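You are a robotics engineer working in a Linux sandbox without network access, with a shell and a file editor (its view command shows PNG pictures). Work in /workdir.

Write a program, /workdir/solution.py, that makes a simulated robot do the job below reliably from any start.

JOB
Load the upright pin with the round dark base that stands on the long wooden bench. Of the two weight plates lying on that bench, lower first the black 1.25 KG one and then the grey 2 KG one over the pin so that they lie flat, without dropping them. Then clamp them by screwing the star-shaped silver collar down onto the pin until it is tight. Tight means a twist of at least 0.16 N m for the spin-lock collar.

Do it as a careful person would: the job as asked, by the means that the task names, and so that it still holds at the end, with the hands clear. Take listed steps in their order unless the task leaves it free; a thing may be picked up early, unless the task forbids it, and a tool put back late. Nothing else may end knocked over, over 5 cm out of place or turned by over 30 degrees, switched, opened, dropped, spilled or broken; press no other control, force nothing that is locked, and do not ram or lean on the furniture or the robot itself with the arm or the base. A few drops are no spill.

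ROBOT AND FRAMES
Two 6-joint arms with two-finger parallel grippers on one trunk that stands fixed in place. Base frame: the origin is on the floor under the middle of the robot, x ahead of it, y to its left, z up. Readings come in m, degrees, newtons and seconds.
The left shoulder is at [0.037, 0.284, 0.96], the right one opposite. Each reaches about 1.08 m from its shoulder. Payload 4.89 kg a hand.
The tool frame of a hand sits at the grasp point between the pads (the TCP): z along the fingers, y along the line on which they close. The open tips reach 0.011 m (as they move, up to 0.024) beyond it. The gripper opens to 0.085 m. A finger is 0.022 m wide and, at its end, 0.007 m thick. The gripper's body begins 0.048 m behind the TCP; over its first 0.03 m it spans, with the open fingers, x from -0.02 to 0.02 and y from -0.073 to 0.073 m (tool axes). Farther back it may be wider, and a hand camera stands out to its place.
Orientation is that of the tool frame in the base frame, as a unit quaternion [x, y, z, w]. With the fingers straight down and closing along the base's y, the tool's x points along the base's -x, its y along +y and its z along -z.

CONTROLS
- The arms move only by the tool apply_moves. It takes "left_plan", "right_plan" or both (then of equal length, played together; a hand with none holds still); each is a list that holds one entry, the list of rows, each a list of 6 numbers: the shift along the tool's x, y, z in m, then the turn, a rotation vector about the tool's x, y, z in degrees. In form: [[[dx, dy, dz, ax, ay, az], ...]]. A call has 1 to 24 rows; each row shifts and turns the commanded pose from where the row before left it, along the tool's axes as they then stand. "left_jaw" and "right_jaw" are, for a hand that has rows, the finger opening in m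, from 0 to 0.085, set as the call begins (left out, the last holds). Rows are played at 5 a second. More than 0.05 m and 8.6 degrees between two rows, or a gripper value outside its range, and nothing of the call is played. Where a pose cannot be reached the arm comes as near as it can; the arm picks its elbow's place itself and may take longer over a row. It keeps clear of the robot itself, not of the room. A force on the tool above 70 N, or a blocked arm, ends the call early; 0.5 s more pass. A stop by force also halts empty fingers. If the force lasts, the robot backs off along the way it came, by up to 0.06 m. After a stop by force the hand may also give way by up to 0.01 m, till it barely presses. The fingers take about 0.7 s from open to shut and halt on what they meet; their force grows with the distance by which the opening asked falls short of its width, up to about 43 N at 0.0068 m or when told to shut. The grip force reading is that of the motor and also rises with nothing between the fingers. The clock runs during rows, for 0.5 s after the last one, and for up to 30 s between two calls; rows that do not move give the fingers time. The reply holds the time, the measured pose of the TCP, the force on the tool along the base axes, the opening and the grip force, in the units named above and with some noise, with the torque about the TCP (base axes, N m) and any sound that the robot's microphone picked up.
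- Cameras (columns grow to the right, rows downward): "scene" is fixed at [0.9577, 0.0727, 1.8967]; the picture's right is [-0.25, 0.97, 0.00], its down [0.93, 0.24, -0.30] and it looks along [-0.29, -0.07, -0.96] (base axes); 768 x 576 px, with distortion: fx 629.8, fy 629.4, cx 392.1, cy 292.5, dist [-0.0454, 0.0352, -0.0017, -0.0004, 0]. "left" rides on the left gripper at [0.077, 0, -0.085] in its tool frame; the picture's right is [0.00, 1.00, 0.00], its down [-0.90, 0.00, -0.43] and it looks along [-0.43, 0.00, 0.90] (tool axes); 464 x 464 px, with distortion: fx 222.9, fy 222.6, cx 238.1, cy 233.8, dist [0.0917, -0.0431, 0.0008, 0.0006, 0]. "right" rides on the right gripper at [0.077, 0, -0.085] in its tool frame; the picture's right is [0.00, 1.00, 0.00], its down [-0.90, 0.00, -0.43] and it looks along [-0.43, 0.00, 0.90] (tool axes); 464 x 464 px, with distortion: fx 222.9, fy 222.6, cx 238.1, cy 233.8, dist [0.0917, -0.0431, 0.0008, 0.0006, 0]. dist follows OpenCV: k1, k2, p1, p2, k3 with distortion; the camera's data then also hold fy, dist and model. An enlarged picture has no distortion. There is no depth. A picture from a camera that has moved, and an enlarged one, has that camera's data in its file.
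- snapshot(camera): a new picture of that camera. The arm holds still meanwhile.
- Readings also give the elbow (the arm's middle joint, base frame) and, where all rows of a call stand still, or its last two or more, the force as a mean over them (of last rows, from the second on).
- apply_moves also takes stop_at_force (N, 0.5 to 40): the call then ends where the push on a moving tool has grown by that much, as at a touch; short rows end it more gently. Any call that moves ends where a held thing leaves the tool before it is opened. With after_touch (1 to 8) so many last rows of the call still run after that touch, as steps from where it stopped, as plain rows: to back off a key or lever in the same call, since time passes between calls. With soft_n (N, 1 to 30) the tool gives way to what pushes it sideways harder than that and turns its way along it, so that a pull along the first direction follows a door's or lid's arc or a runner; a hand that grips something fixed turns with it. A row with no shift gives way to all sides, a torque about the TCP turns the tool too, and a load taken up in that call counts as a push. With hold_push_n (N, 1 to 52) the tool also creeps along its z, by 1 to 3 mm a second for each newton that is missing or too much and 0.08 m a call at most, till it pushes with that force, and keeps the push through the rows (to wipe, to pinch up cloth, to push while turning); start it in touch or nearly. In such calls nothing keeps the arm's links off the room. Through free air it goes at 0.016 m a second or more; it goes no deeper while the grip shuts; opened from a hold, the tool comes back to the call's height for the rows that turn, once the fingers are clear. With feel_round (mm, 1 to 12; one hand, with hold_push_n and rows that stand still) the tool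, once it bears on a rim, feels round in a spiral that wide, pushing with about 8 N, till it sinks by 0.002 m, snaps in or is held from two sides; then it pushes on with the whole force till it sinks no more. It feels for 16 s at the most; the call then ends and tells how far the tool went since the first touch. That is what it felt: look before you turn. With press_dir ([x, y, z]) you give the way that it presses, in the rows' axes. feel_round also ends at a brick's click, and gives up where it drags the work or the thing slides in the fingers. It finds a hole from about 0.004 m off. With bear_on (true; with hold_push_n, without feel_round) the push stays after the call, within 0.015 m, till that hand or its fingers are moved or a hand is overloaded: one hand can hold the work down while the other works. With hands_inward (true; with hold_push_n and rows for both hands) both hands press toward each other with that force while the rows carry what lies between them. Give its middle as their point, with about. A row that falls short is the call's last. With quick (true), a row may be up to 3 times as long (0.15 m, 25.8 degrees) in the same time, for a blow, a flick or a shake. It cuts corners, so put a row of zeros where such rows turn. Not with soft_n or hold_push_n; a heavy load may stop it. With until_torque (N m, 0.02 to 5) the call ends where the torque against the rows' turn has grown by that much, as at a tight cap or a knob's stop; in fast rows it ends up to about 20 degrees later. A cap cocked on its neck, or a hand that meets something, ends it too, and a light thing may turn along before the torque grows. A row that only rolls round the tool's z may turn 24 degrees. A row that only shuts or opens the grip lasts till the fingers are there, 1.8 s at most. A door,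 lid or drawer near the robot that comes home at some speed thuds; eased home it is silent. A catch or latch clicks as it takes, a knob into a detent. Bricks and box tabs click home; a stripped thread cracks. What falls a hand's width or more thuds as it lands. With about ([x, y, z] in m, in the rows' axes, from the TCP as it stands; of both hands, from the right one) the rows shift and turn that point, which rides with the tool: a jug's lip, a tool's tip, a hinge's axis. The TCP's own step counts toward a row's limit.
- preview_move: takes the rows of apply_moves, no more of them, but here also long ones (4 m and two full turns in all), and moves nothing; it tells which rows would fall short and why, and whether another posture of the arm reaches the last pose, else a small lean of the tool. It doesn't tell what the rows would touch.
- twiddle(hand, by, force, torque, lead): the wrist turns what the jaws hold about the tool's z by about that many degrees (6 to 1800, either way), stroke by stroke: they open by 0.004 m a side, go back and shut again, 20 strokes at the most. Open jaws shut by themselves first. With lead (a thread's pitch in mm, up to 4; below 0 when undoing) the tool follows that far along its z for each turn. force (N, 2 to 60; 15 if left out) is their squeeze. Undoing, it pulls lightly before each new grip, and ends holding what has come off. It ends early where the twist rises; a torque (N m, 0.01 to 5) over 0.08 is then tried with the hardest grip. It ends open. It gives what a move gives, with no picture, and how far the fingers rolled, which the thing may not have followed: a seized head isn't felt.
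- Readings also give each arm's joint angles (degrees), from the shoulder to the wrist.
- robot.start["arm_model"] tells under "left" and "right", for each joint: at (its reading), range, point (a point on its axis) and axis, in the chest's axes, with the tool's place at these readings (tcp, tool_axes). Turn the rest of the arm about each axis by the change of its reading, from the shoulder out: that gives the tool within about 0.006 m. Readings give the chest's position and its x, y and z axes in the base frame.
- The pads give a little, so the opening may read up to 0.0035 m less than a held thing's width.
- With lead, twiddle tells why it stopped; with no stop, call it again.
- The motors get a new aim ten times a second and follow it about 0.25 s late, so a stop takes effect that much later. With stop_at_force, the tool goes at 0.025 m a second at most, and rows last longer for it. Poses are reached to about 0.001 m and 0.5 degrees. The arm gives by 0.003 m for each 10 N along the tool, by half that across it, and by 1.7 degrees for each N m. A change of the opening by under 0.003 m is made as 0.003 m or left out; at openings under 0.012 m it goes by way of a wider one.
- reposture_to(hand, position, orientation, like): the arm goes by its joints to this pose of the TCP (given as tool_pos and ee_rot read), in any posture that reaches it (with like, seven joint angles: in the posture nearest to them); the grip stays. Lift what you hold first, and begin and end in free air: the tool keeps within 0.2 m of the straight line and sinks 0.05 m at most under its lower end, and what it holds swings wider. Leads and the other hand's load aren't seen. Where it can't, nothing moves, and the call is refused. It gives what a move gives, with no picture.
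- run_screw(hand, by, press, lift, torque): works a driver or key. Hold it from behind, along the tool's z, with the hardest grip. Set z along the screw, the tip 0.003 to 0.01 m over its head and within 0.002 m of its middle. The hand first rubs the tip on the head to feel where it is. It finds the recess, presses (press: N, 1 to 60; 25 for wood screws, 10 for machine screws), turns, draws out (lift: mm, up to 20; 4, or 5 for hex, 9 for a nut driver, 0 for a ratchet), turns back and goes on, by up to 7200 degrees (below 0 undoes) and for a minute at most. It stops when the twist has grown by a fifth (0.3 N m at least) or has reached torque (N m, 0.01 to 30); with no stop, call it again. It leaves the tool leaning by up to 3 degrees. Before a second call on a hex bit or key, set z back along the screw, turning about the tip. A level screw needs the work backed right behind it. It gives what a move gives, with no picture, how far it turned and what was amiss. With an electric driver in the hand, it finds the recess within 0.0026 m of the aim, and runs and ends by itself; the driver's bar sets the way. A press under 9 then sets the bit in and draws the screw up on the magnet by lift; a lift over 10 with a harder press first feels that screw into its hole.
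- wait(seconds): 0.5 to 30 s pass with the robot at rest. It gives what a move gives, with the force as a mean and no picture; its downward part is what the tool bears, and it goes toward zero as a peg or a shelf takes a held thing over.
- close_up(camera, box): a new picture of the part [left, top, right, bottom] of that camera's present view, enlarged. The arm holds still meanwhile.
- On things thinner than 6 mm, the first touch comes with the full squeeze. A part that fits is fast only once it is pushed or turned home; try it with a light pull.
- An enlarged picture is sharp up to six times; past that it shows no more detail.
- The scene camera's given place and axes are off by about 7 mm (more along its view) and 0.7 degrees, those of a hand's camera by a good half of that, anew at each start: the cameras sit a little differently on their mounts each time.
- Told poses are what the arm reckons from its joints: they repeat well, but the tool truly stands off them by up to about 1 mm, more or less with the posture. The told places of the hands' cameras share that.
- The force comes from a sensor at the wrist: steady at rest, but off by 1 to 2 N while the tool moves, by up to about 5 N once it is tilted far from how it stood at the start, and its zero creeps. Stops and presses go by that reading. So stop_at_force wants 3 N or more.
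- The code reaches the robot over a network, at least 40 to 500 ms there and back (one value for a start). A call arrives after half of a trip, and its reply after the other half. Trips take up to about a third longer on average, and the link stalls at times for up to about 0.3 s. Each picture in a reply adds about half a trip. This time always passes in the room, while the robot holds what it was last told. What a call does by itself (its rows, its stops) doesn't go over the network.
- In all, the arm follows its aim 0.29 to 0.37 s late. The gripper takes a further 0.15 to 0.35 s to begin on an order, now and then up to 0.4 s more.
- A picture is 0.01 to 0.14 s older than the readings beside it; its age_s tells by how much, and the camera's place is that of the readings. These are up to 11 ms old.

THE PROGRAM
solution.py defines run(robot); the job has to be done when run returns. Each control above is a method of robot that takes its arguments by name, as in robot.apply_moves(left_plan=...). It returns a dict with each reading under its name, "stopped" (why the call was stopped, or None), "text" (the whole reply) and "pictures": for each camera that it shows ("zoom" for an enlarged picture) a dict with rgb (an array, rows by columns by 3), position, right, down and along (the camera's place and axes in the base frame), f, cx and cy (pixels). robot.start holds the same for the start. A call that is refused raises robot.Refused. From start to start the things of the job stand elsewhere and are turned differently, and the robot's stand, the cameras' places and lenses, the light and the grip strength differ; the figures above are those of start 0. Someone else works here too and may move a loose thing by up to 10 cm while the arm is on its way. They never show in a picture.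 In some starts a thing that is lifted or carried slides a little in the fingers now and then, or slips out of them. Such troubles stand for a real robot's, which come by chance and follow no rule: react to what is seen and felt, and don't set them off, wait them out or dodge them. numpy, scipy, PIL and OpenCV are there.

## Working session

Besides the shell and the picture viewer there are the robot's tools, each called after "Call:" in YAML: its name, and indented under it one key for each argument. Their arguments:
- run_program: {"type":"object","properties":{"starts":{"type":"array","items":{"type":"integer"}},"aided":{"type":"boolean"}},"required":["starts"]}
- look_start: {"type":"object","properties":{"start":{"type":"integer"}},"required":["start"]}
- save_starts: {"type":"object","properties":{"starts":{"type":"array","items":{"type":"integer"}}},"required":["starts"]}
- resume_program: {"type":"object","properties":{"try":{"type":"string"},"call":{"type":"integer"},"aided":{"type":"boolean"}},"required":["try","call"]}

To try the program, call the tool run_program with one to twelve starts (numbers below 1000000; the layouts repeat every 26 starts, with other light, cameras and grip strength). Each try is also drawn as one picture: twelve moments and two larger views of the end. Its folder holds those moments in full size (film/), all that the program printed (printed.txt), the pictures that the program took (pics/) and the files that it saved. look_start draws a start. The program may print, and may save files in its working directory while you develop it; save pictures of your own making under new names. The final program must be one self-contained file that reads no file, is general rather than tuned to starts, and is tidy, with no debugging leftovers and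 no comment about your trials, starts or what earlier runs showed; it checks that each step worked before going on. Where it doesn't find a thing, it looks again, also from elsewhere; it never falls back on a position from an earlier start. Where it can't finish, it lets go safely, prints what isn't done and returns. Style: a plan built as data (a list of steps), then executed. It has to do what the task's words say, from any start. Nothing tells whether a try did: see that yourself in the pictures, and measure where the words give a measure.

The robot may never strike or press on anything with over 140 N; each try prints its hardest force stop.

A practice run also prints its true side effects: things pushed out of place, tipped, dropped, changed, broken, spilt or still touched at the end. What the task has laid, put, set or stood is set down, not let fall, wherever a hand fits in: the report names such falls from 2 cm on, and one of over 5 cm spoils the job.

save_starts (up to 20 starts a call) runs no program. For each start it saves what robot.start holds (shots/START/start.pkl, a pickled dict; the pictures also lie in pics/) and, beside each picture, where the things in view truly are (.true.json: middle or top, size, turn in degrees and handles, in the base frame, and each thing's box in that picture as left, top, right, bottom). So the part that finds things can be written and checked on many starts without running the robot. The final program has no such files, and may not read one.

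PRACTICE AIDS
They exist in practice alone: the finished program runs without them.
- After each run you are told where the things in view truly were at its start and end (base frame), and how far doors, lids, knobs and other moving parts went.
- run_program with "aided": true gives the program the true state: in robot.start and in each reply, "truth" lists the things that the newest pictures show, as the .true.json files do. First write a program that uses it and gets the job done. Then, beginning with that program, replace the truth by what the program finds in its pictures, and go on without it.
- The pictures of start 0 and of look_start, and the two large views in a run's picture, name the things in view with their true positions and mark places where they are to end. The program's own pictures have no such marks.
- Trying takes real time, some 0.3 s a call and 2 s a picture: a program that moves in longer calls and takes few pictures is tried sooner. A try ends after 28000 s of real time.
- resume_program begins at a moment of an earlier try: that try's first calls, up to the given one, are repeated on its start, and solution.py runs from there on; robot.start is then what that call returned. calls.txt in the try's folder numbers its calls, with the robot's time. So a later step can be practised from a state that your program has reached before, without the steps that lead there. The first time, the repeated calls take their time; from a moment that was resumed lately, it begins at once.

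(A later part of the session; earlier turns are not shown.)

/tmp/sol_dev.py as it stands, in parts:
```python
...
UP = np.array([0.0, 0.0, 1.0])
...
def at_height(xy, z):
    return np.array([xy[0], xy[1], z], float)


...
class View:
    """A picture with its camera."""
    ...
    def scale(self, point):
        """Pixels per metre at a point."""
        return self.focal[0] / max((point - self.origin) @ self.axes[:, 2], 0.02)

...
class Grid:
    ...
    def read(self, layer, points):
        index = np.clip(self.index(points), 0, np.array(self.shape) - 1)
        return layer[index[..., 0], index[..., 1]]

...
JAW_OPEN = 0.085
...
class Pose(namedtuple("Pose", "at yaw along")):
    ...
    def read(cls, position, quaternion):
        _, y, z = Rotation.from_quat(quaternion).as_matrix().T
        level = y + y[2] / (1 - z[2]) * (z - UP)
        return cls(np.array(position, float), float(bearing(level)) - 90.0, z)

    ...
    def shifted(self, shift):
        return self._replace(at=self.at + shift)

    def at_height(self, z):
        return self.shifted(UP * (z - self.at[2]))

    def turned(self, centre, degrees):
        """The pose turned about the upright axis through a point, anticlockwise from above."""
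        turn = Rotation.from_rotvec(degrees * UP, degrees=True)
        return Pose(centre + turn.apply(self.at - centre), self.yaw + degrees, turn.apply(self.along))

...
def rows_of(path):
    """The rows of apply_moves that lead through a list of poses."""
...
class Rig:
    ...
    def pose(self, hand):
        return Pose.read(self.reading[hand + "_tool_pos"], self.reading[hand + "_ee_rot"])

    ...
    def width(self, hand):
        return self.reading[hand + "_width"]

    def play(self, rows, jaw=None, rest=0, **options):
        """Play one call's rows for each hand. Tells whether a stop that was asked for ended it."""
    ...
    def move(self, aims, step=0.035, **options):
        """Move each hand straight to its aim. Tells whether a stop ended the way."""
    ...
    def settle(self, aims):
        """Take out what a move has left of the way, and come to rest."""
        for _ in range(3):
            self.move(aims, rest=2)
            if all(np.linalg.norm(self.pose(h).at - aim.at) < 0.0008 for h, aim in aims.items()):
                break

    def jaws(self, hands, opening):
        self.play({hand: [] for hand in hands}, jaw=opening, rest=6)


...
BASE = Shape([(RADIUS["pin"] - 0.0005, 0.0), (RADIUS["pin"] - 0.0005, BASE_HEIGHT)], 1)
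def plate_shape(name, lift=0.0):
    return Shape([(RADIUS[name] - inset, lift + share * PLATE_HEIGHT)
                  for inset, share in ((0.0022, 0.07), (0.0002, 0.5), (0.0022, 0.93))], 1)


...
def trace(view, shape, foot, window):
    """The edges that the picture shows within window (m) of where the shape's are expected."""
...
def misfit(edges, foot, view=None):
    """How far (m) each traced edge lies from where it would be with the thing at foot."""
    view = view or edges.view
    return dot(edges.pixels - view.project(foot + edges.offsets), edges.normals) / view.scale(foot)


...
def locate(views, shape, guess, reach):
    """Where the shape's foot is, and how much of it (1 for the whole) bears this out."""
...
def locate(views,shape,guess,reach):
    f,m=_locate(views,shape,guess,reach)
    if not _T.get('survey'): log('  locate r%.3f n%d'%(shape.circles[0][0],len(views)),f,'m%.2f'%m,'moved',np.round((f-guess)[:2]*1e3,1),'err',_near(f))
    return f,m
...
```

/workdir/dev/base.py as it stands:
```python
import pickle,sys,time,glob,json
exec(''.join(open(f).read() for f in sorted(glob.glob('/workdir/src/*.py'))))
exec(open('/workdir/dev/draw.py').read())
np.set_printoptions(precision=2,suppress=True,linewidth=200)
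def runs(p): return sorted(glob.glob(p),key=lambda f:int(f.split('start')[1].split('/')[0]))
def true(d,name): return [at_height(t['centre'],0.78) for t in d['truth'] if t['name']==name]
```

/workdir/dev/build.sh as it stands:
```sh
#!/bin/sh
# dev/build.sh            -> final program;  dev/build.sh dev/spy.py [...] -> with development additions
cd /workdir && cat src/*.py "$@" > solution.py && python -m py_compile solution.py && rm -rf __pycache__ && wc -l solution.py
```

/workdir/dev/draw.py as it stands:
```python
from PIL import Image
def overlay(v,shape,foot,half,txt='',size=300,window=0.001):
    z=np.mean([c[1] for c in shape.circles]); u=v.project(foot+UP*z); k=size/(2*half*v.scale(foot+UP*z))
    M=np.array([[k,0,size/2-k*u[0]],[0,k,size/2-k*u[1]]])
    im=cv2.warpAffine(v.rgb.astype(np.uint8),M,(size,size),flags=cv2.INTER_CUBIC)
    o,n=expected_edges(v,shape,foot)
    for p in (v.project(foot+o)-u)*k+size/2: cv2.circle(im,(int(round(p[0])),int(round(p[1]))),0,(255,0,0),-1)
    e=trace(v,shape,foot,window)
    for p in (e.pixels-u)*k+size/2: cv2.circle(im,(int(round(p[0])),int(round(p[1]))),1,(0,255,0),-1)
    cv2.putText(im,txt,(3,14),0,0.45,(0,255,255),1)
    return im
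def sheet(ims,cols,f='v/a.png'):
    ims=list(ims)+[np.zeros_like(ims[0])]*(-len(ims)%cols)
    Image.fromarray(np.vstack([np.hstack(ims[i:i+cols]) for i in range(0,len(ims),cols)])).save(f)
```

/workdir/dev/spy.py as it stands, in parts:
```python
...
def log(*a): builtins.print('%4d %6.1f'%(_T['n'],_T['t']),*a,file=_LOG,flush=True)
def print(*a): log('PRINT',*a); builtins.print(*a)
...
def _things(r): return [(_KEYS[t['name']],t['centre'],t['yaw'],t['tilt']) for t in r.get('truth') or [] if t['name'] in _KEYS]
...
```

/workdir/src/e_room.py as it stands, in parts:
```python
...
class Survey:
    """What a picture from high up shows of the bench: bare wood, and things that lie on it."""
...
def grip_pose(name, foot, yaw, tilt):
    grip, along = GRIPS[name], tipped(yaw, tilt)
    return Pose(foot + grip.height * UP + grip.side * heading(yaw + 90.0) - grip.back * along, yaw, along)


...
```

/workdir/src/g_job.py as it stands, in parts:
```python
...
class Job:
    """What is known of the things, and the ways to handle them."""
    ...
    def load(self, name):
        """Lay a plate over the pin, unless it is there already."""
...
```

```bash
cd /workdir; for s in 35 27; do grep identify runs/021_start$s/log.txt | head -4 | cut -c1-220; done; sed -n '/STEP put the collar/,$p' runs/021_start41/log.txt | cut -c1-200 | head -120; ls -la runs/021_*/data.pkl
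```

```text
   3    2.5   identify 0 NONE pin  | P 1.00(0.837,0.285,-1.8) 1.00(0.840,-0.384,-1.1) | C 0.76(0.865,-0.063,0.0) 0.46(1.004,0.593,0.0) 0.46(1.048,0.013,0.0)
   6    6.5   identify 0 NONE pin  | P 1.00(0.837,0.285,-1.8) 1.00(0.840,-0.384,-1.1) | C 0.76(0.865,-0.063,0.0) 0.48(1.051,-0.018,0.0) 0.46(1.004,0.593,0.0)
   9   11.9   identify 0 NONE pin  | P 1.00(0.837,0.285,-1.8) 1.00(0.840,-0.384,-1.1) | C 0.86(0.868,-0.058,0.0) 0.48(1.051,-0.018,0.0) 0.46(1.004,0.593,0.0)
  14   23.7   identify 0 NONE pin  | P 1.00(0.836,0.286,-1.8) 1.00(0.841,-0.386,-1.2) | C 0.69(0.868,-0.076,0.0) 0.45(0.998,0.676,0.0) 0.44(1.051,0.087,0.0)
   3    2.6   identify 0 NONE pin 0.94(0.805,0.021,-1.8) | P 1.00(0.834,-0.500,-1.2) | C 0.79(0.867,-0.114,0.0) 0.40(1.062,0.058,0.0) 0.37(1.050,-0.048,0.0)
   6    6.3   identify 0 NONE pin 0.96(0.800,0.007,-1.9) | P 1.00(0.834,-0.500,-1.2) | C 0.82(0.872,-0.109,0.0) 0.40(1.062,0.058,0.0) 0.37(1.050,-0.048,0.0)
   9   11.6   identify 0 NONE pin 1.00(0.796,0.010,-1.8) | P 1.00(0.834,-0.500,-1.2) | C 0.82(0.872,-0.109,0.0) 0.42(1.000,0.635,0.0) 0.40(1.062,0.058,0.0)
  14   23.4   identify 0 NONE pin 0.96(0.799,0.008,-1.8) | P 1.00(0.834,-0.498,-1.2) | C 0.78(0.874,-0.108,0.0) 0.40(1.059,0.060,0.0) 0.37(1.000,0.627,0.0)
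 161  309.6 STEP put the collar on the pin
 164  313.4   identify 2 ok pin 1.00(0.844,0.059,-1.0) | P  | C 0.72(0.819,-0.071,0.0) 0.49(1.037,-0.009,0.0) 0.43(1.006,0.094,0.0)
 164  313.4   take_stock 2 {'pin': [0.844, 0.059], 'collar': [0.819, -0.071]} []
 164  313.4 seek_collar
 164  313.4 find_collar [ 0.8188 -0.071   0.7802] 0.02
 166  318.6   locate r0.013 n1 [ 0.8208 -0.0703  0.7802] m0.97 moved [2.  0.8] err 
 166  318.6 find_pin
 168  323.5   locate r0.078 n1 [0.8451 0.0593 0.7802] m1.00 moved [1.1 0.5] err 
 169  323.5   locate r0.012 n1 [0.8462 0.0598 0.7802] m1.00 moved [1.2 0.5] err 
 169  323.5 find_collar [ 0.8208 -0.0703  0.7802] 0.02
 171  328.6   locate r0.013 n1 [ 0.8206 -0.0697  0.7802] m0.99 moved [-0.2  0.5] err 
 171  328.6   best_grip right 60.53330090649146 8
 177  342.6   shut right collar 0.0619 [ 0.82   -0.0712  0.802 ] [ 0.6  0.2 -0.2]
 178  344.6 slip_on right
 182  354.7   TEXT ["stopped in row 20 (right hand): the force on the tool changed by as much as was asked; the commanded pose now lies on the row's line, as far along as the tool got"]
 182  354.7   touch_down True 4 [0.8448 0.0596 0.8636] [0.1 0.  0.3] 0.0619
 183  357.3 find_collar [0.8462 0.0598 0.8412] 0.005
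 186  363.7   locate r0.013 n1 [0.8466 0.0594 0.8412] m0.82 moved [ 0.3 -0.4] err 
 186  363.7 STEP screw the collar tight
 189  367.3   identify 2 ok pin 1.00(0.844,0.058,-1.0) | P  | C 0.47(1.039,-0.009,0.0) 0.43(0.965,0.674,0.0) 0.43(1.006,0.094,0.0)
 189  367.3   take_stock 2 {'pin': [0.844, 0.058]} []
 189  367.3 find_collar [0.8441 0.0585 0.8412] 0.02
 191  372.2   locate r0.013 n1 [0.8461 0.0599 0.8412] m0.84 moved [2.  1.4] err 
 191  372.2   best_grip left 378.6062633610432 0
 195  380.6   shut left collar 0.0615 [0.8464 0.0601 0.8638] [-0.1  2.4 -1.5]
 198  387.2   stroke [60.    0.03] 0.06 [0.8464 0.06   0.8625] [ 0.1 -0.3  1.7] 0.0619
 199  389.8   best_grip left 19.142765704072985 0
 201  399.6   shut left collar 0.0619 [0.8461 0.0599 0.8627] [-0.3  0.1 -0.6]
 204  406.3   stroke [60.    0.03] 0.059 [0.8461 0.0599 0.8606] [-0.7 -0.7  1.4] 0.0619
 205  408.7   best_grip left 18.78061412493588 0
 207  418.5   shut left collar 0.0619 [0.8463 0.06   0.8613] [ 0.4  0.2 -1.3]
 210  425.1   stroke [60.    0.01] 0.058 [0.8464 0.0601 0.8594] [ 0.  -0.4  0.7] 0.0619
 211  427.5   best_grip left 18.78061412493588 0
 213  432.9   shut left collar 0.0615 [0.8463 0.06   0.86  ] [ 0.1  0.  -1.2]
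 216  439.5   stroke [60.  0.] 0.057 [0.8462 0.06   0.8583] [-0.1  0.  -1.1] 0.0619
 217  442.1   best_grip left 19.035406220459713 0
 219  451.9   shut left collar 0.0619 [0.8464 0.0601 0.8586] [-0.6  0.2 -1.6]
 222  458.5   stroke [60.    0.03] 0.056 [0.8462 0.0599 0.8575] [ 0.1 -0.2 -1.6] 0.0619
 223  461.1   best_grip left 18.88790956083308 0
 225  470.9   shut left collar 0.0619 [0.8463 0.06   0.8579] [ 0.   1.  -0.6]
 228  477.5   stroke [60.    0.02] 0.055 [0.8462 0.06   0.8561] [-0.2  0.4 -0.6] 0.0619
 229  480.1   best_grip left 19.035406220459713 0
 231  489.9   shut left collar 0.0619 [0.8463 0.0603 0.8563] [-1.   0.5 -1. ]
 234  496.5   stroke [60.   -0.01] 0.054 [0.8464 0.0599 0.8551] [ 0.3 -0.3 -0.5] 0.0619
 235  499.1   best_grip left 19.03540622045972 0
 237  508.9   shut left collar 0.0615 [0.8461 0.0598 0.8556] [-0.1  1.2 -1.1]
 240  515.5   stroke [60.    0.01] 0.053 [0.846  0.0602 0.854 ] [ 0.3  0.5 -0.4] 0.0619
 241  517.9   best_grip left 19.035406220459713 0
 244  529.1   shut left collar 0.0619 [0.8459 0.0599 0.8553] [-0.2 -0.4 -0.9]
 253  548.9   stroke [60.    0.08] 0.052 [0.8458 0.0604 0.8541] [ 0.3  0.6 -1.2] 0.0628
 254  551.3   best_grip left 19.142765704072985 0
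 256  561.1   shut left collar 0.0628 [0.8459 0.0602 0.8541] [ 0.3 -0.9 -0.6]
 258  564.9   TEXT ['stopped in row 7 (left hand): the held thing left the tool; the commanded pose is now the measured one']
 258  564.9 PRINT screw the collar tight: stopped in row 7 (left hand): the held thing left the tool; the commanded pose is now the measured one
 258  564.9 let_go
 264  576.1   identify 2 ok pin 1.00(0.842,0.058,-1.2) | P  | C 0.41(0.961,0.672,0.0) 0.39(1.002,0.002,0.0) 0.32(0.825,0.131,0.0)
 264  576.1   take_stock 2 {'pin': [0.842, 0.058]} []
 264  576.1 find_collar [0.8424 0.0582 0.8322] 0.02
 266  581.6   locate r0.013 n1 [0.8462 0.0599 0.8322] m0.84 moved [3.8 1.7] err 
 266  581.6   best_grip left 394.2657027915042 0
 271  591.3   shut left collar 0.0615 [0.8461 0.0599 0.8539] [-1.6  1.9 -1.1]
 277  603.8   TEXT ['stopped in row 6 (left hand): the held thing left the tool; the commanded pose is now the measured one']
 277  603.8 PRINT screw the collar tight: stopped in row 6 (left hand): the held thing left the tool; the commanded pose is now the measured one
 277  603.8 let_go
 283  616.2   identify 2 ok pin 1.00(0.844,0.059,-1.0) | P  | C 0.48(1.041,-0.007,0.0) 0.45(1.019,0.100,0.0) 0.32(0.982,-0.125,0.0)
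 283  616.2   take_stock 2 {'pin': [0.844, 0.059]} []
 283  616.2 find_collar [0.8442 0.0592 0.8322] 0.02
 285  621.6   locate r0.013 n1 [0.8462 0.0598 0.8322] m0.83 moved [2.1 0.7] err 
 285  621.6   best_grip left 391.3425214574806 0
 289  632.8   shut left collar 0.0619 [0.8462 0.06   0.8542] [-0.6  0.6 -0.7]
 295  645.1   TEXT ['stopped in row 4 (left hand): the held thing left the tool; the commanded pose is now the measured one']
 295  645.1 PRINT screw the collar tight: stopped in row 4 (left hand): the held thing left the tool; the commanded pose is now the measured one
 295  645.1 let_go
 301  657.1   identify 2 ok pin 1.00(0.844,0.058,-1.0) | P  | C 0.48(1.039,-0.009,0.0) 0.43(1.052,0.676,0.0) 0.41(1.006,0.094,0.0)
 301  657.1   take_stock 2 {'pin': [0.844, 0.058]} []
 301  657.1 find_collar [0.8439 0.0584 0.8322] 0.02
 303  662.2   locate r0.013 n1 [0.8463 0.0597 0.8322] m0.87 moved [2.3 1.3] err 
 303  662.2   best_grip left 391.37289785238585 0
 307  671.3   shut left collar 0.0619 [0.8463 0.06   0.8545] [-1.2  2.7 -0.6]
 312  681.8   TEXT ['stopped in row 7 (left hand): the held thing left the tool; the commanded pose is now the measured one']
 312  681.8 PRINT screw the collar tight: stopped in row 7 (left hand): the held thing left the tool; the commanded pose is now the measured one
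 312  681.8 let_go
 318  692.8   identify 2 ok pin 1.00(0.842,0.059,-1.2) | P  | C 0.45(1.037,-0.014,0.0) 0.39(0.965,0.672,0.0) 0.35(1.002,0.107,0.0)
 318  692.8   take_stock 2 {'pin': [0.842, 0.059]} []
 318  692.8 find_collar [0.8425 0.0585 0.8322] 0.02
 320  698.3   locate r0.013 n1 [0.8463 0.0596 0.8322] m0.84 moved [3.8 1. ] err 
 320  698.3   best_grip left 391.6991269991262 0
 324  706.7   shut left collar 0.0615 [0.8459 0.0596 0.8541] [-0.8  1.7 -1.1]
 330  718.9   TEXT ['stopped in row 4 (left hand): the held thing left the tool; the commanded pose is now the measured one']
 330  718.9 PRINT screw the collar tight: stopped in row 4 (left hand): the held thing left the tool; the commanded pose is now the measured one
 330  718.9 let_go
 336  731.3   identify 2 ok pin 1.00(0.844,0.059,-1.1) | P  | C 0.46(1.039,-0.007,0.0) 0.45(1.019,0.100,0.0)
 336  731.3   take_stock 2 {'pin': [0.844, 0.059]} []
 336  731.3 find_collar [0.844  0.0593 0.8322] 0.02
 338  736.8   locate r0.013 n1 [0.846  0.0596 0.8322] m0.84 moved [2.1 0.4] err 
 338  736.8   best_grip left 391.15131312838196 0
 342  752.3   shut left collar 0.0619 [0.8465 0.0602 0.8546] [-0.6  0.8 -0.9]
 348  764.5   TEXT ['stopped in row 4 (left hand): the held thing left the tool; the commanded pose is now the measured one']
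 348  764.5 PRINT screw the collar tight: stopped in row 4 (left hand): the held thing left the tool; the commanded pose is now the measured one
 348  764.5 let_go
 351  772.9 PRINT Not done: screw the collar tight
 351  772.9 END [] []
-rw-r--r-- 1 agent agent 23271006 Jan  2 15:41 runs/021_start27/data.pkl
-rw-r--r-- 1 agent agent 23271006 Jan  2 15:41 runs/021_start35/data.pkl
-rw-r--r-- 1 agent agent 27792987 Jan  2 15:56 runs/021_start36/data.pkl
-rw-r--r-- 1 agent agent 29085809 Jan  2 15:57 runs/021_start37/data.pkl
-rw-r--r-- 1 agent agent 27146681 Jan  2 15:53 runs/021_start39/data.pkl
-rw-r--r-- 1 agent agent 37488642 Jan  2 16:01 runs/021_start41/data.pkl
-rw-r--r-- 1 agent agent 27792987 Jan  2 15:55 runs/021_start42/data.pkl
-rw-r--r-- 1 agent agent 27792987 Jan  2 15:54 runs/021_start43/data.pkl
-rw-r--r-- 1 agent agent 27146681 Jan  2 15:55 runs/021_start45/data.pkl
-rw-r--r-- 1 agent agent 27146681 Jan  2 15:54 runs/021_start46/data.pkl
-rw-r--r-- 1 agent agent 27792987 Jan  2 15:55 runs/021_start50/data.pkl
-rw-r--r-- 1 agent agent 27792987 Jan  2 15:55 runs/021_start51/data.pkl
```

```bash
cd /workdir; sed -n 238,246p runs/021_start41/calls.txt; cat > dev/r4.py <<'E'

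def run(robot):
    job=Job(robot); _T['job']=job; rig=job.rig; hand='left'
    def tr():
        r=robot.snapshot(camera='left'); return [t[1:3] for t in _things(r) if t[0]!='P']
    p=rig.pose(hand); foot=np.array([0.846,0.060,0.8332]); yaw=19.0
    for JAW in (0.058,0.056,0.0,0.0598):
        grip=grip_pose('collar',foot,yaw,0); rig.settle({hand:grip})
        force,moment=rig.force(hand),rig.moment(hand)
        rig.jaws([hand],JAW); log('shut',JAW,rig.width(hand),rig.reading['left_gripper_force'],tr())
        angle=0; twist=0
        try:
          while angle<75 and twist<0.4:
            step=20.0 if angle==0 else 5.0
            down=-UP*((0.006*step/360)*(angle<60)+0.0008*(angle==0))
            path=[grip.turned(foot,-angle-s*step).shifted(s*down) for s in np.linspace(0,1,5)]
            rig.play({hand:rows_of(path)},rest=3); angle+=step
            m=rig.moment(hand)-moment; twist=m[2]
            log('scr',angle,round(rig.pose(hand).yaw,1),rig.pose(hand).at,rig.force(hand)-force,m.round(2),rig.width(hand),rig.reading['left_gripper_force'])
        except Setback as e: log('SETBACK',e)
        log('end',tr())
        if JAW==0.0598: break
        rig.move({hand:grip.shifted(0.0005*UP)},rest=2); log('back',rig.pose(hand).yaw,tr())
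        rig.jaws([hand],JAW_OPEN)
E
dev/build.sh dev/spy.py dev/r4.py
cat > dev/t1.py <<'E'
exec(open('dev/base.py').read())
ims=[]
for r,h in (('runs/021_start35','left'),('runs/021_start35','right'),('runs/021_start27','left')):
    D=pickle.load(open(r+'/data.pkl','rb'))
    d=[d for d in D if d['hand']==h][0]
    s=Survey(View(d['pic']),0.78)
    a=s.rgb.astype(np.uint8)[::-1,::-1].copy(); b=a.copy(); b[s.wood[::-1,::-1]]=(0,160,0)
    ims+=[a,b]; print(np.median(s.light[s.wood]),s.wood.sum())
sheet(ims,2)
E
python dev/t1.py
```

```text
238 511.1 s apply_moves
239 513.3 s apply_moves
240 515.5 s apply_moves
241 517.9 s apply_moves
242 520.9 s apply_moves
243 522.3 s apply_moves
244 529.1 s apply_moves
245 531.3 s apply_moves
246 533.5 s apply_moves
1244 solution.py
5.195776 106498
5.1067815 88409
5.12467 94940
```

View /workdir/v/a.png

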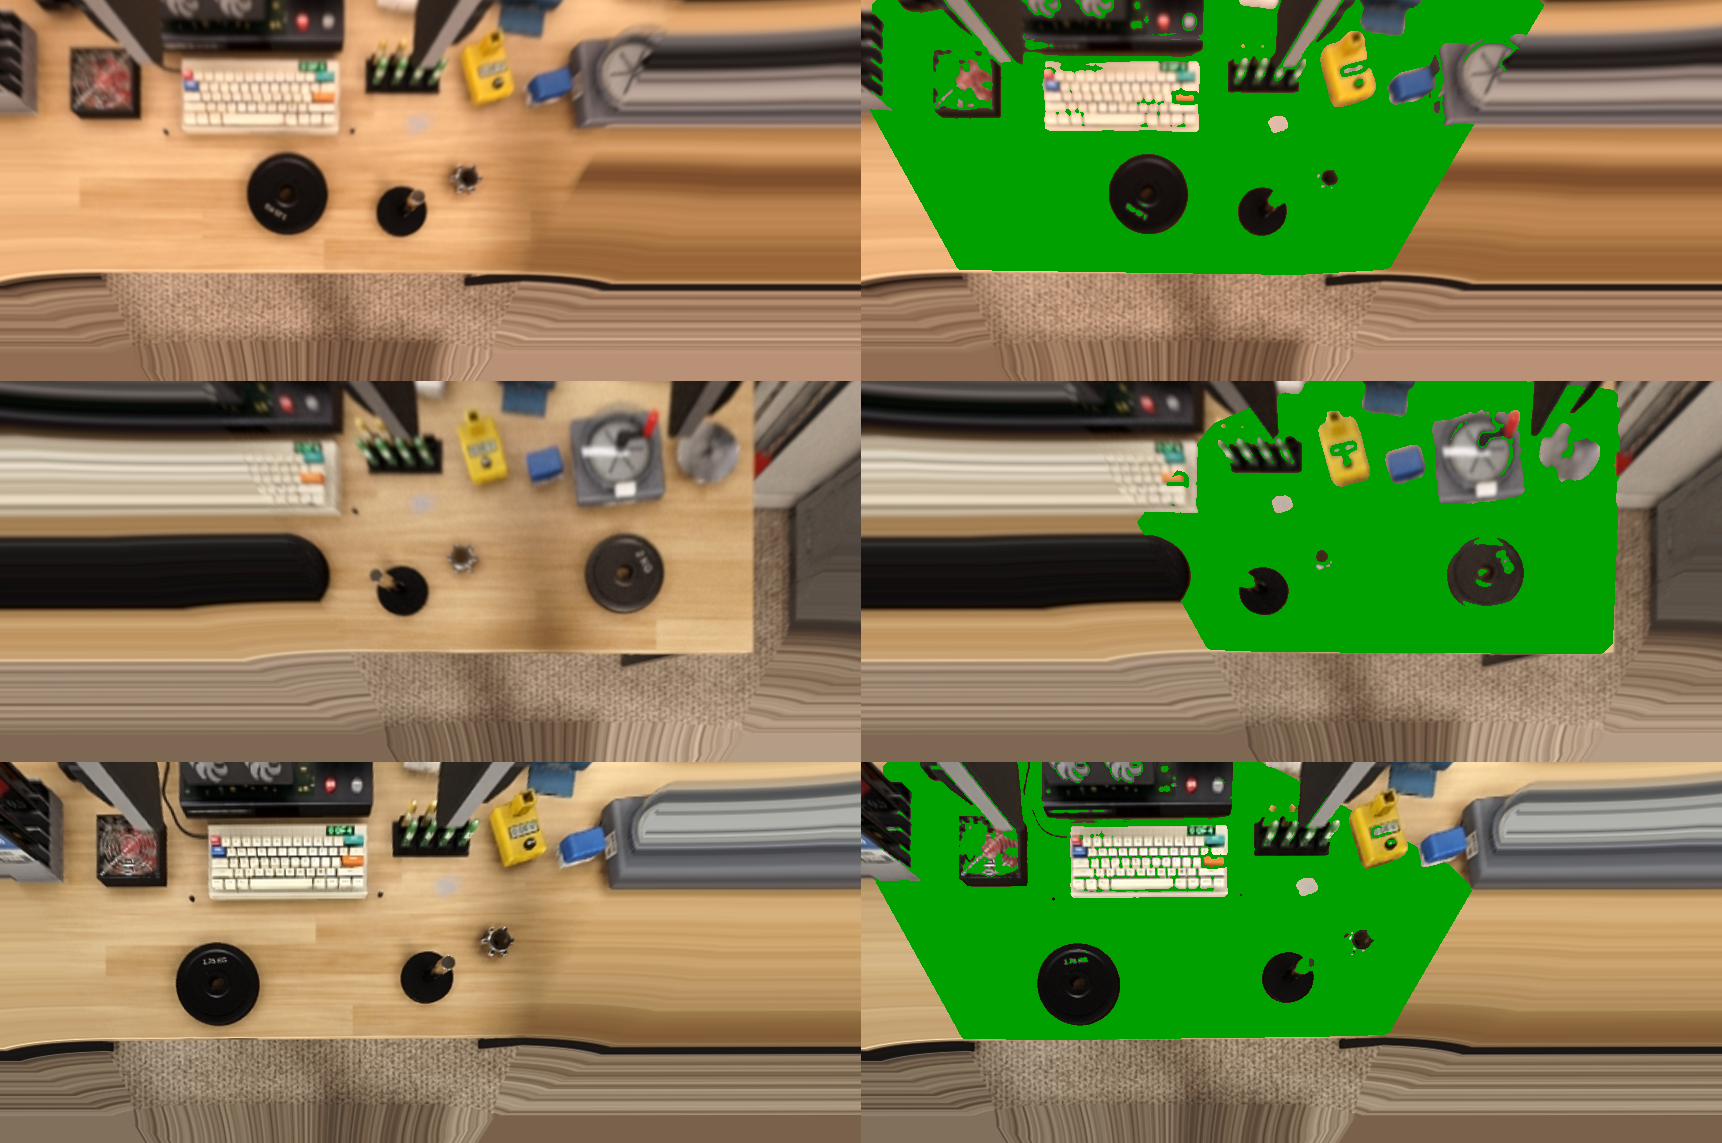

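```bash
cd /workdir; cat > dev/t1.py <<'E'
exec(open('dev/base.py').read())
ims=[]
for r,h,sh,xy in (('runs/021_start35','left',BASE,(0.809,0.052)),('runs/021_start35','right',BASE,(0.809,0.052)),('runs/021_start27','left',plate_shape('grey'),(0.793,0.417))):
    D=pickle.load(open(r+'/data.pkl','rb'))
    for d in [d for d in D if d['hand']==h][:3]:
        v=View(d['pic']); p,q=locate([v],sh,at_height(xy,0.78),0.025)
        e=trace(v,sh,p,0.008); m=misfit(e,p)*1e3
        print(h,q,v.scale(p),len(trace(v,sh,p,0.004).pixels),len(m),m.mean(),m.std())
        ims.append(overlay(v,sh,p,0.1,'%s q%.2f'%((p[:2]-xy)*1e3,q),400,0.004))
sheet(ims,3)
E
python dev/t1.py
```

```text
left 0.6527777777777778 442.7733705772617 72 72 -2.067623137208231 1.5009706519498438
left 0.5138888888888888 414.41404757116715 69 69 -2.8336670769803214 1.4659653918528481
left 0.6666666666666666 489.0383941677376 72 72 -2.130156287378632 0.9269936756382309
right 0.4722222222222222 441.76502226067436 68 68 -2.7596327302422856 1.5545817295946038
right 0.4722222222222222 414.5750164698038 38 36 -0.7645570330979992 1.3099681212118004
right 0.4861111111111111 486.5081798124529 72 72 -2.36511717702199 1.4948882211369008
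left 0.6388888888888888 457.2773617878858 72 72 2.2663898082850995 1.2250123823018528
left 0.6666666666666666 425.7209701063449 72 72 2.137977883758686 1.0386465685732091
left 0.5694444444444444 508.0728993966982 52 72 2.409896609578889 2.227670026573148
```

View /workdir/v/a.png

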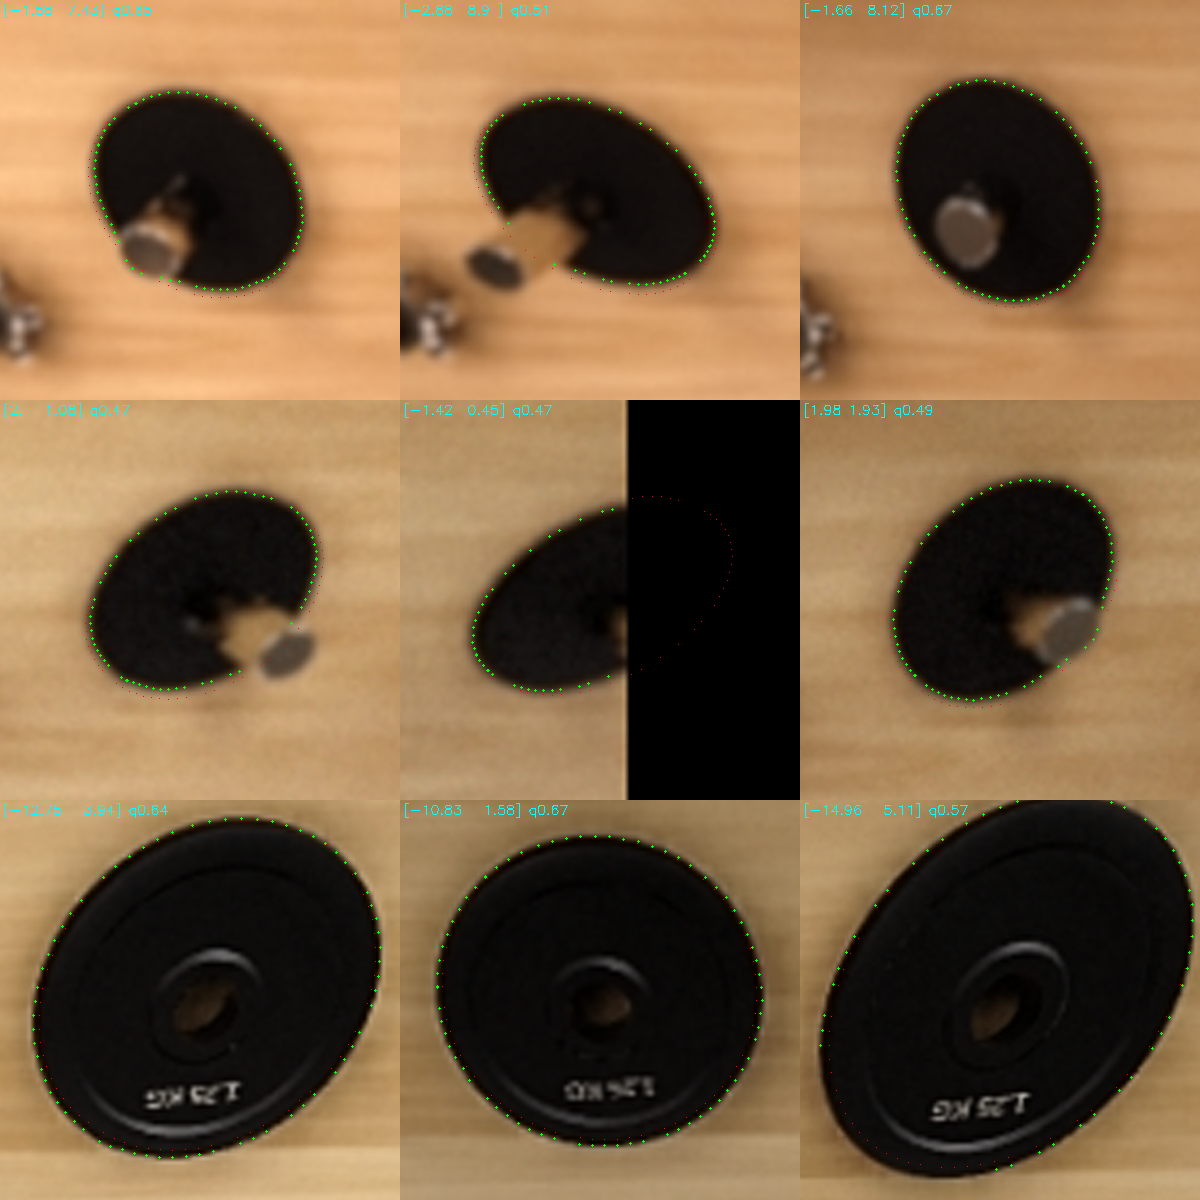

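Call:
resume_program:
  try: "021_start41"
  call: 241
  aided: true

```text
start 41: the program ran to its end; ended at 655 s after 68 calls; force stops 0; side effects: load pin/cap is still touched; picture: runs/022_start41/film.png
truly, at the start (base frame, m): weight plate middle [0.745, 0.381, 0.79], turned -179.0 degrees; loading pin middle [0.846, 0.06, 0.819], turned 31.0 degrees; weight plate middle [0.702, -0.463, 0.79], turned 92.0 degrees; cream keyboard space key middle [0.926, 0.342, 0.806], slid to -0.0 (shut 0.0, open 0.004); cream keyboard second alt key middle [0.926, 0.27, 0.806], slid to -0.0 (shut 0.0, open 0.004); cream keyboard alt key middle [0.926, 0.413, 0.806], slid to -0.0 (shut 0.0, open 0.004); cream keyboard fn key middle [0.926, 0.247, 0.806], slid to -0.0 (shut 0.0, open 0.004); cream keyboard sys key middle [0.926, 0.437, 0.806], slid to -0.0 (shut 0.0, open 0.004); cream keyboard b key middle [0.945, 0.344, 0.806], slid to -0.0 (shut 0.0, open 0.004); cream keyboard n key middle [0.945, 0.325, 0.806], slid to -0.0 (shut 0.0, open 0.004); cream keyboard v key middle [0.945, 0.363, 0.806], slid to -0.0 (shut 0.0, open 0.004); cream keyboard m key middle [0.945, 0.306, 0.806], slid to -0.0 (shut 0.0, open 0.004); cream keyboard menu key middle [0.926, 0.223, 0.806], slid to -0.0 (shut 0.0, open 0.004); cream keyboard c key middle [0.945, 0.382, 0.806], slid to -0.0 (shut 0.0, open 0.004); cream keyboard comma key middle [0.945, 0.287, 0.806], slid to -0.0 (shut 0.0, open 0.004); cream keyboard x key middle [0.945, 0.401, 0.806], slid to -0.0 (shut 0.0, open 0.004)
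truly, at the end (base frame, m): weight plate middle [0.845, 0.06, 0.8], turned 178.0 degrees; loading pin middle [0.846, 0.06, 0.819], turned 28.0 degrees; weight plate middle [0.844, 0.06, 0.82], turned 89.0 degrees; spin-lock collar middle [0.846, 0.06, 0.844], turned 61.0 degrees; thumb screw middle [0.92, 0.15, 0.786], turned 30.0 degrees; cream keyboard second control key middle [0.926, 0.199, 0.806], slid to -0.0 (shut 0.0, open 0.004); rechargeable battery middle [1.012, 0.068, 0.808], turned -90.0 degrees; rechargeable battery middle [1.012, 0.032, 0.808], turned -90.0 degrees; rechargeable battery middle [1.012, 0.104, 0.808], turned -90.0 degrees; rechargeable battery middle [1.012, -0.004, 0.808], turned -90.0 degrees; cream keyboard menu key middle [0.926, 0.223, 0.806], slid to -0.0 (shut 0.0, open 0.004); cream keyboard second shift key middle [0.945, 0.213, 0.806], slid to -0.0 (shut 0.0, open 0.004); orange keycap middle [0.964, 0.209, 0.806], turned -90.0 degrees; battery caddy middle [1.03, 0.05, 0.79], turned -90.0 degrees; cream keyboard slash key middle [0.983, 0.202, 0.806], slid to -0.0 (shut 0.0, open 0.004); alkaline battery middle [1.048, 0.068, 0.808], turned -90.0 degrees
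truly, parts that move: cream keyboard space key slides from 0 (shut) to 4 (open) mm: -0 at the start, -0 to -0 on the way, -0 at the end; cream keyboard second alt key slides from 0 (shut) to 4 (open) mm: -0 at the start, -0 to -0 on the way, -0 at the end; cream keyboard alt key slides from 0 (shut) to 4 (open) mm: -0 at the start, -0 to -0 on the way, -0 at the end; cream keyboard fn key slides from 0 (shut) to 4 (open) mm: -0 at the start, -0 to -0 on the way, -0 at the end; cream keyboard sys key slides from 0 (shut) to 4 (open) mm: -0 at the start, -0 to -0 on the way, -0 at the end; cream keyboard b key slides from 0 (shut) to 4 (open) mm: -0 at the start, -0 to -0 on the way, -0 at the end; cream keyboard n key slides from 0 (shut) to 4 (open) mm: -0 at the start, -0 to -0 on the way, -0 at the end; cream keyboard v key slides from 0 (shut) to 4 (open) mm: -0 at the start, -0 to -0 on the way, -0 at the end
```

```bash
cd /workdir; cut -c1-170 runs/022_start41/log.txt
```

```text
   2  524.1 shut 0.058 0.0615 21.0 [([0.846, 0.06, 0.819], 31.0), ([0.846, 0.06, 0.845], 109.0)]
   3  526.5 scr 20.0 -1.0 [0.8463 0.06   0.8543] [-0.5 -0.7  2.4] [ 0.09 -0.06  0.02] 0.0615 21.0
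   4  528.7 scr 25.0 -6.1 [0.8463 0.06   0.8542] [-0.1 -1.1  2. ] [ 0.14 -0.01  0.04] 0.0615 21.4
   5  530.9 scr 30.0 -11.1 [0.8463 0.06   0.8541] [ 0.4 -1.1  2.7] [ 0.14 -0.01  0.02] 0.0615 21.3
   6  533.1 scr 35.0 -16.1 [0.8463 0.06   0.8542] [ 0.6 -1.4  2. ] [0.17 0.04 0.06] 0.0615 21.1
   7  535.3 scr 40.0 -20.9 [0.8462 0.06   0.8541] [ 0.4 -0.7  2.2] [ 0.05 -0.01  0.11] 0.0619 21.3
   8  537.5 scr 45.0 -25.5 [0.8462 0.06   0.8541] [ 0.3 -0.5  2.3] [ 0.02 -0.01  0.18] 0.0619 21.1
   9  539.7 scr 50.0 -30.7 [0.8462 0.06   0.854 ] [-0.2 -0.6 -0.8] [ 0.05 -0.04  0.22] 0.0619 21.3
  10  541.9 scr 55.0 -35.4 [0.8462 0.06   0.8539] [-0.7 -1.1  0.1] [ 0.14 -0.07  0.3 ] 0.0619 21.5
  11  544.1 scr 60.0 -40.5 [0.8462 0.06   0.8539] [-1.8 -0.3 -0.4] [ 0.22 -0.28  0.29] 0.0619 20.4
  12  546.3 scr 65.0 -44.7 [0.8463 0.06   0.8537] [-0.6 -1.6 -0.4] [ 0.19 -0.04  0.72] 0.0619 20.9
  12  546.3 end [([0.846, 0.06, 0.819], 29.0), ([0.846, 0.06, 0.843], 47.0)]
  13  550.8 back 17.492324525110433 [([0.846, 0.06, 0.819], 29.0), ([0.846, 0.06, 0.845], 109.0)]
  16  558.6 shut 0.056 0.0615 21.7 [([0.846, 0.06, 0.819], 29.0), ([0.846, 0.06, 0.845], 109.0)]
  17  561.0 scr 20.0 -0.7 [0.8462 0.06   0.8546] [-0.1 -0.2  2.4] [ 0.04 -0.05  0.03] 0.0615 21.5
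  18  563.2 scr 25.0 -5.7 [0.8462 0.06   0.8545] [0.  0.3 2.9] [-0.02 -0.02  0.04] 0.0615 21.7
  19  565.4 scr 30.0 -10.8 [0.8462 0.06   0.8545] [0.  0.3 3.1] [-0.04 -0.01  0.03] 0.0615 21.8
  20  567.6 scr 35.0 -15.7 [0.8462 0.06   0.8544] [0.2 0.1 0.9] [-0.02  0.    0.05] 0.0615 21.4
  21  569.8 scr 40.0 -20.5 [0.8462 0.06   0.8543] [-0.6 -0.1 -0.7] [ 0.03 -0.07  0.11] 0.0615 21.5
  22  572.0 scr 45.0 -25.7 [0.8463 0.0599 0.8541] [-0.3 -0.5  0.2] [ 0.08 -0.03  0.16] 0.0615 21.6
  23  574.2 scr 50.0 -30.4 [0.8463 0.0599 0.854 ] [-0.5 -0.7  0.3] [ 0.11 -0.06  0.21] 0.0615 21.2
  24  576.4 scr 55.0 -35.3 [0.8463 0.0599 0.8539] [ 0.3 -0.2 -0.3] [0.03 0.05 0.26] 0.0615 21.4
  25  578.6 scr 60.0 -40.2 [0.8463 0.0599 0.8539] [-0.1 -0.4  0.1] [0.06 0.   0.29] 0.0615 21.4
  26  580.8 scr 65.0 -44.5 [0.8463 0.0599 0.8538] [ 0.  -0.3 -0.1] [0.02 0.02 0.76] 0.0619 21.0
  26  580.8 end [([0.846, 0.06, 0.819], 28.0), ([0.846, 0.06, 0.843], 46.0)]
  27  584.2 back 17.83207347652963 [([0.846, 0.06, 0.819], 28.0), ([0.846, 0.06, 0.845], 109.0)]
  31  592.2 shut 0.0 0.0619 21.4 [([0.846, 0.06, 0.819], 28.0), ([0.846, 0.06, 0.845], 109.0)]
  32  594.5 scr 20.0 -0.9 [0.847  0.0599 0.855 ] [-0.1 -0.1  3.4] [0.03 0.07 0.05] 0.0619 21.7
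  33  596.8 scr 25.0 -5.7 [0.847  0.0598 0.855 ] [ 0.  -0.1  2.2] [ 0.03 -0.02  0.04] 0.0619 21.7
  34  598.9 scr 30.0 -10.7 [0.847  0.0598 0.8549] [ 0.9 -0.9  2.4] [0.14 0.1  0.04] 0.0619 21.5
  35  601.1 scr 35.0 -15.7 [0.8467 0.0599 0.8548] [ 0.2 -0.2  2.5] [0.   0.   0.06] 0.0619 21.4
  36  603.3 scr 40.0 -20.7 [0.8466 0.0599 0.8547] [ 1.2 -0.3  2.2] [0.04 0.12 0.1 ] 0.0619 21.4
  37  605.5 scr 45.0 -25.5 [0.8466 0.0598 0.8546] [ 0.  -0.8  2.4] [ 0.07 -0.08  0.14] 0.0619 21.5
  38  607.7 scr 50.0 -30.7 [0.8466 0.0598 0.8546] [ 0.4 -0.7  2. ] [ 0.05 -0.01  0.24] 0.0619 21.9
  39  609.9 scr 55.0 -35.2 [0.8466 0.0598 0.8545] [ 0.5 -0.2  2. ] [ 0.   -0.02  0.27] 0.0619 21.9
  40  612.1 scr 60.0 -40.3 [0.8465 0.0597 0.8544] [ 0.7 -0.5  2.9] [0.04 0.04 0.3 ] 0.0619 22.0
  41  614.3 scr 65.0 -44.6 [0.8464 0.0598 0.8543] [ 0.2 -0.8  1.6] [0.12 0.   0.73] 0.0619 21.9
  41  614.3 end [([0.846, 0.06, 0.819], 28.0), ([0.846, 0.06, 0.843], 46.0)]
  42  617.7 back 17.24845747267564 [([0.846, 0.06, 0.819], 28.0), ([0.846, 0.06, 0.845], 108.0)]
  45  628.7 shut 0.0598 0.0619 3.2 [([0.846, 0.06, 0.819], 28.0), ([0.846, 0.06, 0.845], 109.0)]
  46  631.1 scr 20.0 -0.9 [0.8455 0.0599 0.8549] [-0.6  0.8  1.5] [-0.08 -0.07  0.02] 0.0619 2.9
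  47  633.3 scr 25.0 -6.0 [0.8454 0.06   0.8546] [ 0.4 -0.4 -0.4] [0.04 0.07 0.04] 0.0615 3.0
  48  635.5 scr 30.0 -10.9 [0.8454 0.0599 0.8545] [-2.9  2.6 -0.4] [-0.01 -0.03  0.05] 0.0615 2.3
  49  637.6 scr 35.0 -16.0 [0.8454 0.06   0.8544] [ 0.5 -1.2 -0.6] [0.2  0.06 0.02] 0.0619 2.7
  50  639.9 scr 40.0 -20.7 [0.8455 0.06   0.8544] [-0.6 -0.2 -0.5] [ 0.03 -0.07  0.1 ] 0.0619 2.9
  51  642.0 scr 45.0 -25.8 [0.8455 0.0601 0.8543] [-0.5 -0.5 -0.2] [ 0.03 -0.04  0.15] 0.0619 3.1
  52  644.2 scr 50.0 -30.9 [0.8458 0.0599 0.8542] [ 0.9 -0.1 -0.1] [0.   0.11 0.15] 0.0624 4.4
  53  646.4 scr 55.0 -35.9 [0.8457 0.06   0.8541] [ 0.4 -0.5 -0.1] [0.05 0.08 0.14] 0.0628 4.8
  54  648.6 scr 60.0 -40.7 [0.8457 0.06   0.8541] [ 0.4 -0.6  0. ] [0.06 0.08 0.12] 0.0628 4.8
  55  650.8 scr 65.0 -46.1 [0.8456 0.0602 0.8541] [ 0.2 -0.2 -0.2] [0.03 0.04 0.09] 0.0624 4.4
  56  653.0 scr 70.0 -50.9 [0.8456 0.0601 0.8542] [ 0.4 -0.5 -1.6] [0.13 0.05 0.06] 0.0619 2.9
  57  654.5   TEXT ['stopped in row 6 (left hand): the held thing left the tool; the commanded pose is now the measured one']
  57  654.5 SETBACK stopped in row 6 (left hand): the held thing left the tool; the commanded pose is now the measured one
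  57  654.5 end [([0.846, 0.06, 0.819], 28.0), ([0.846, 0.06, 0.844], 61.0)]
```

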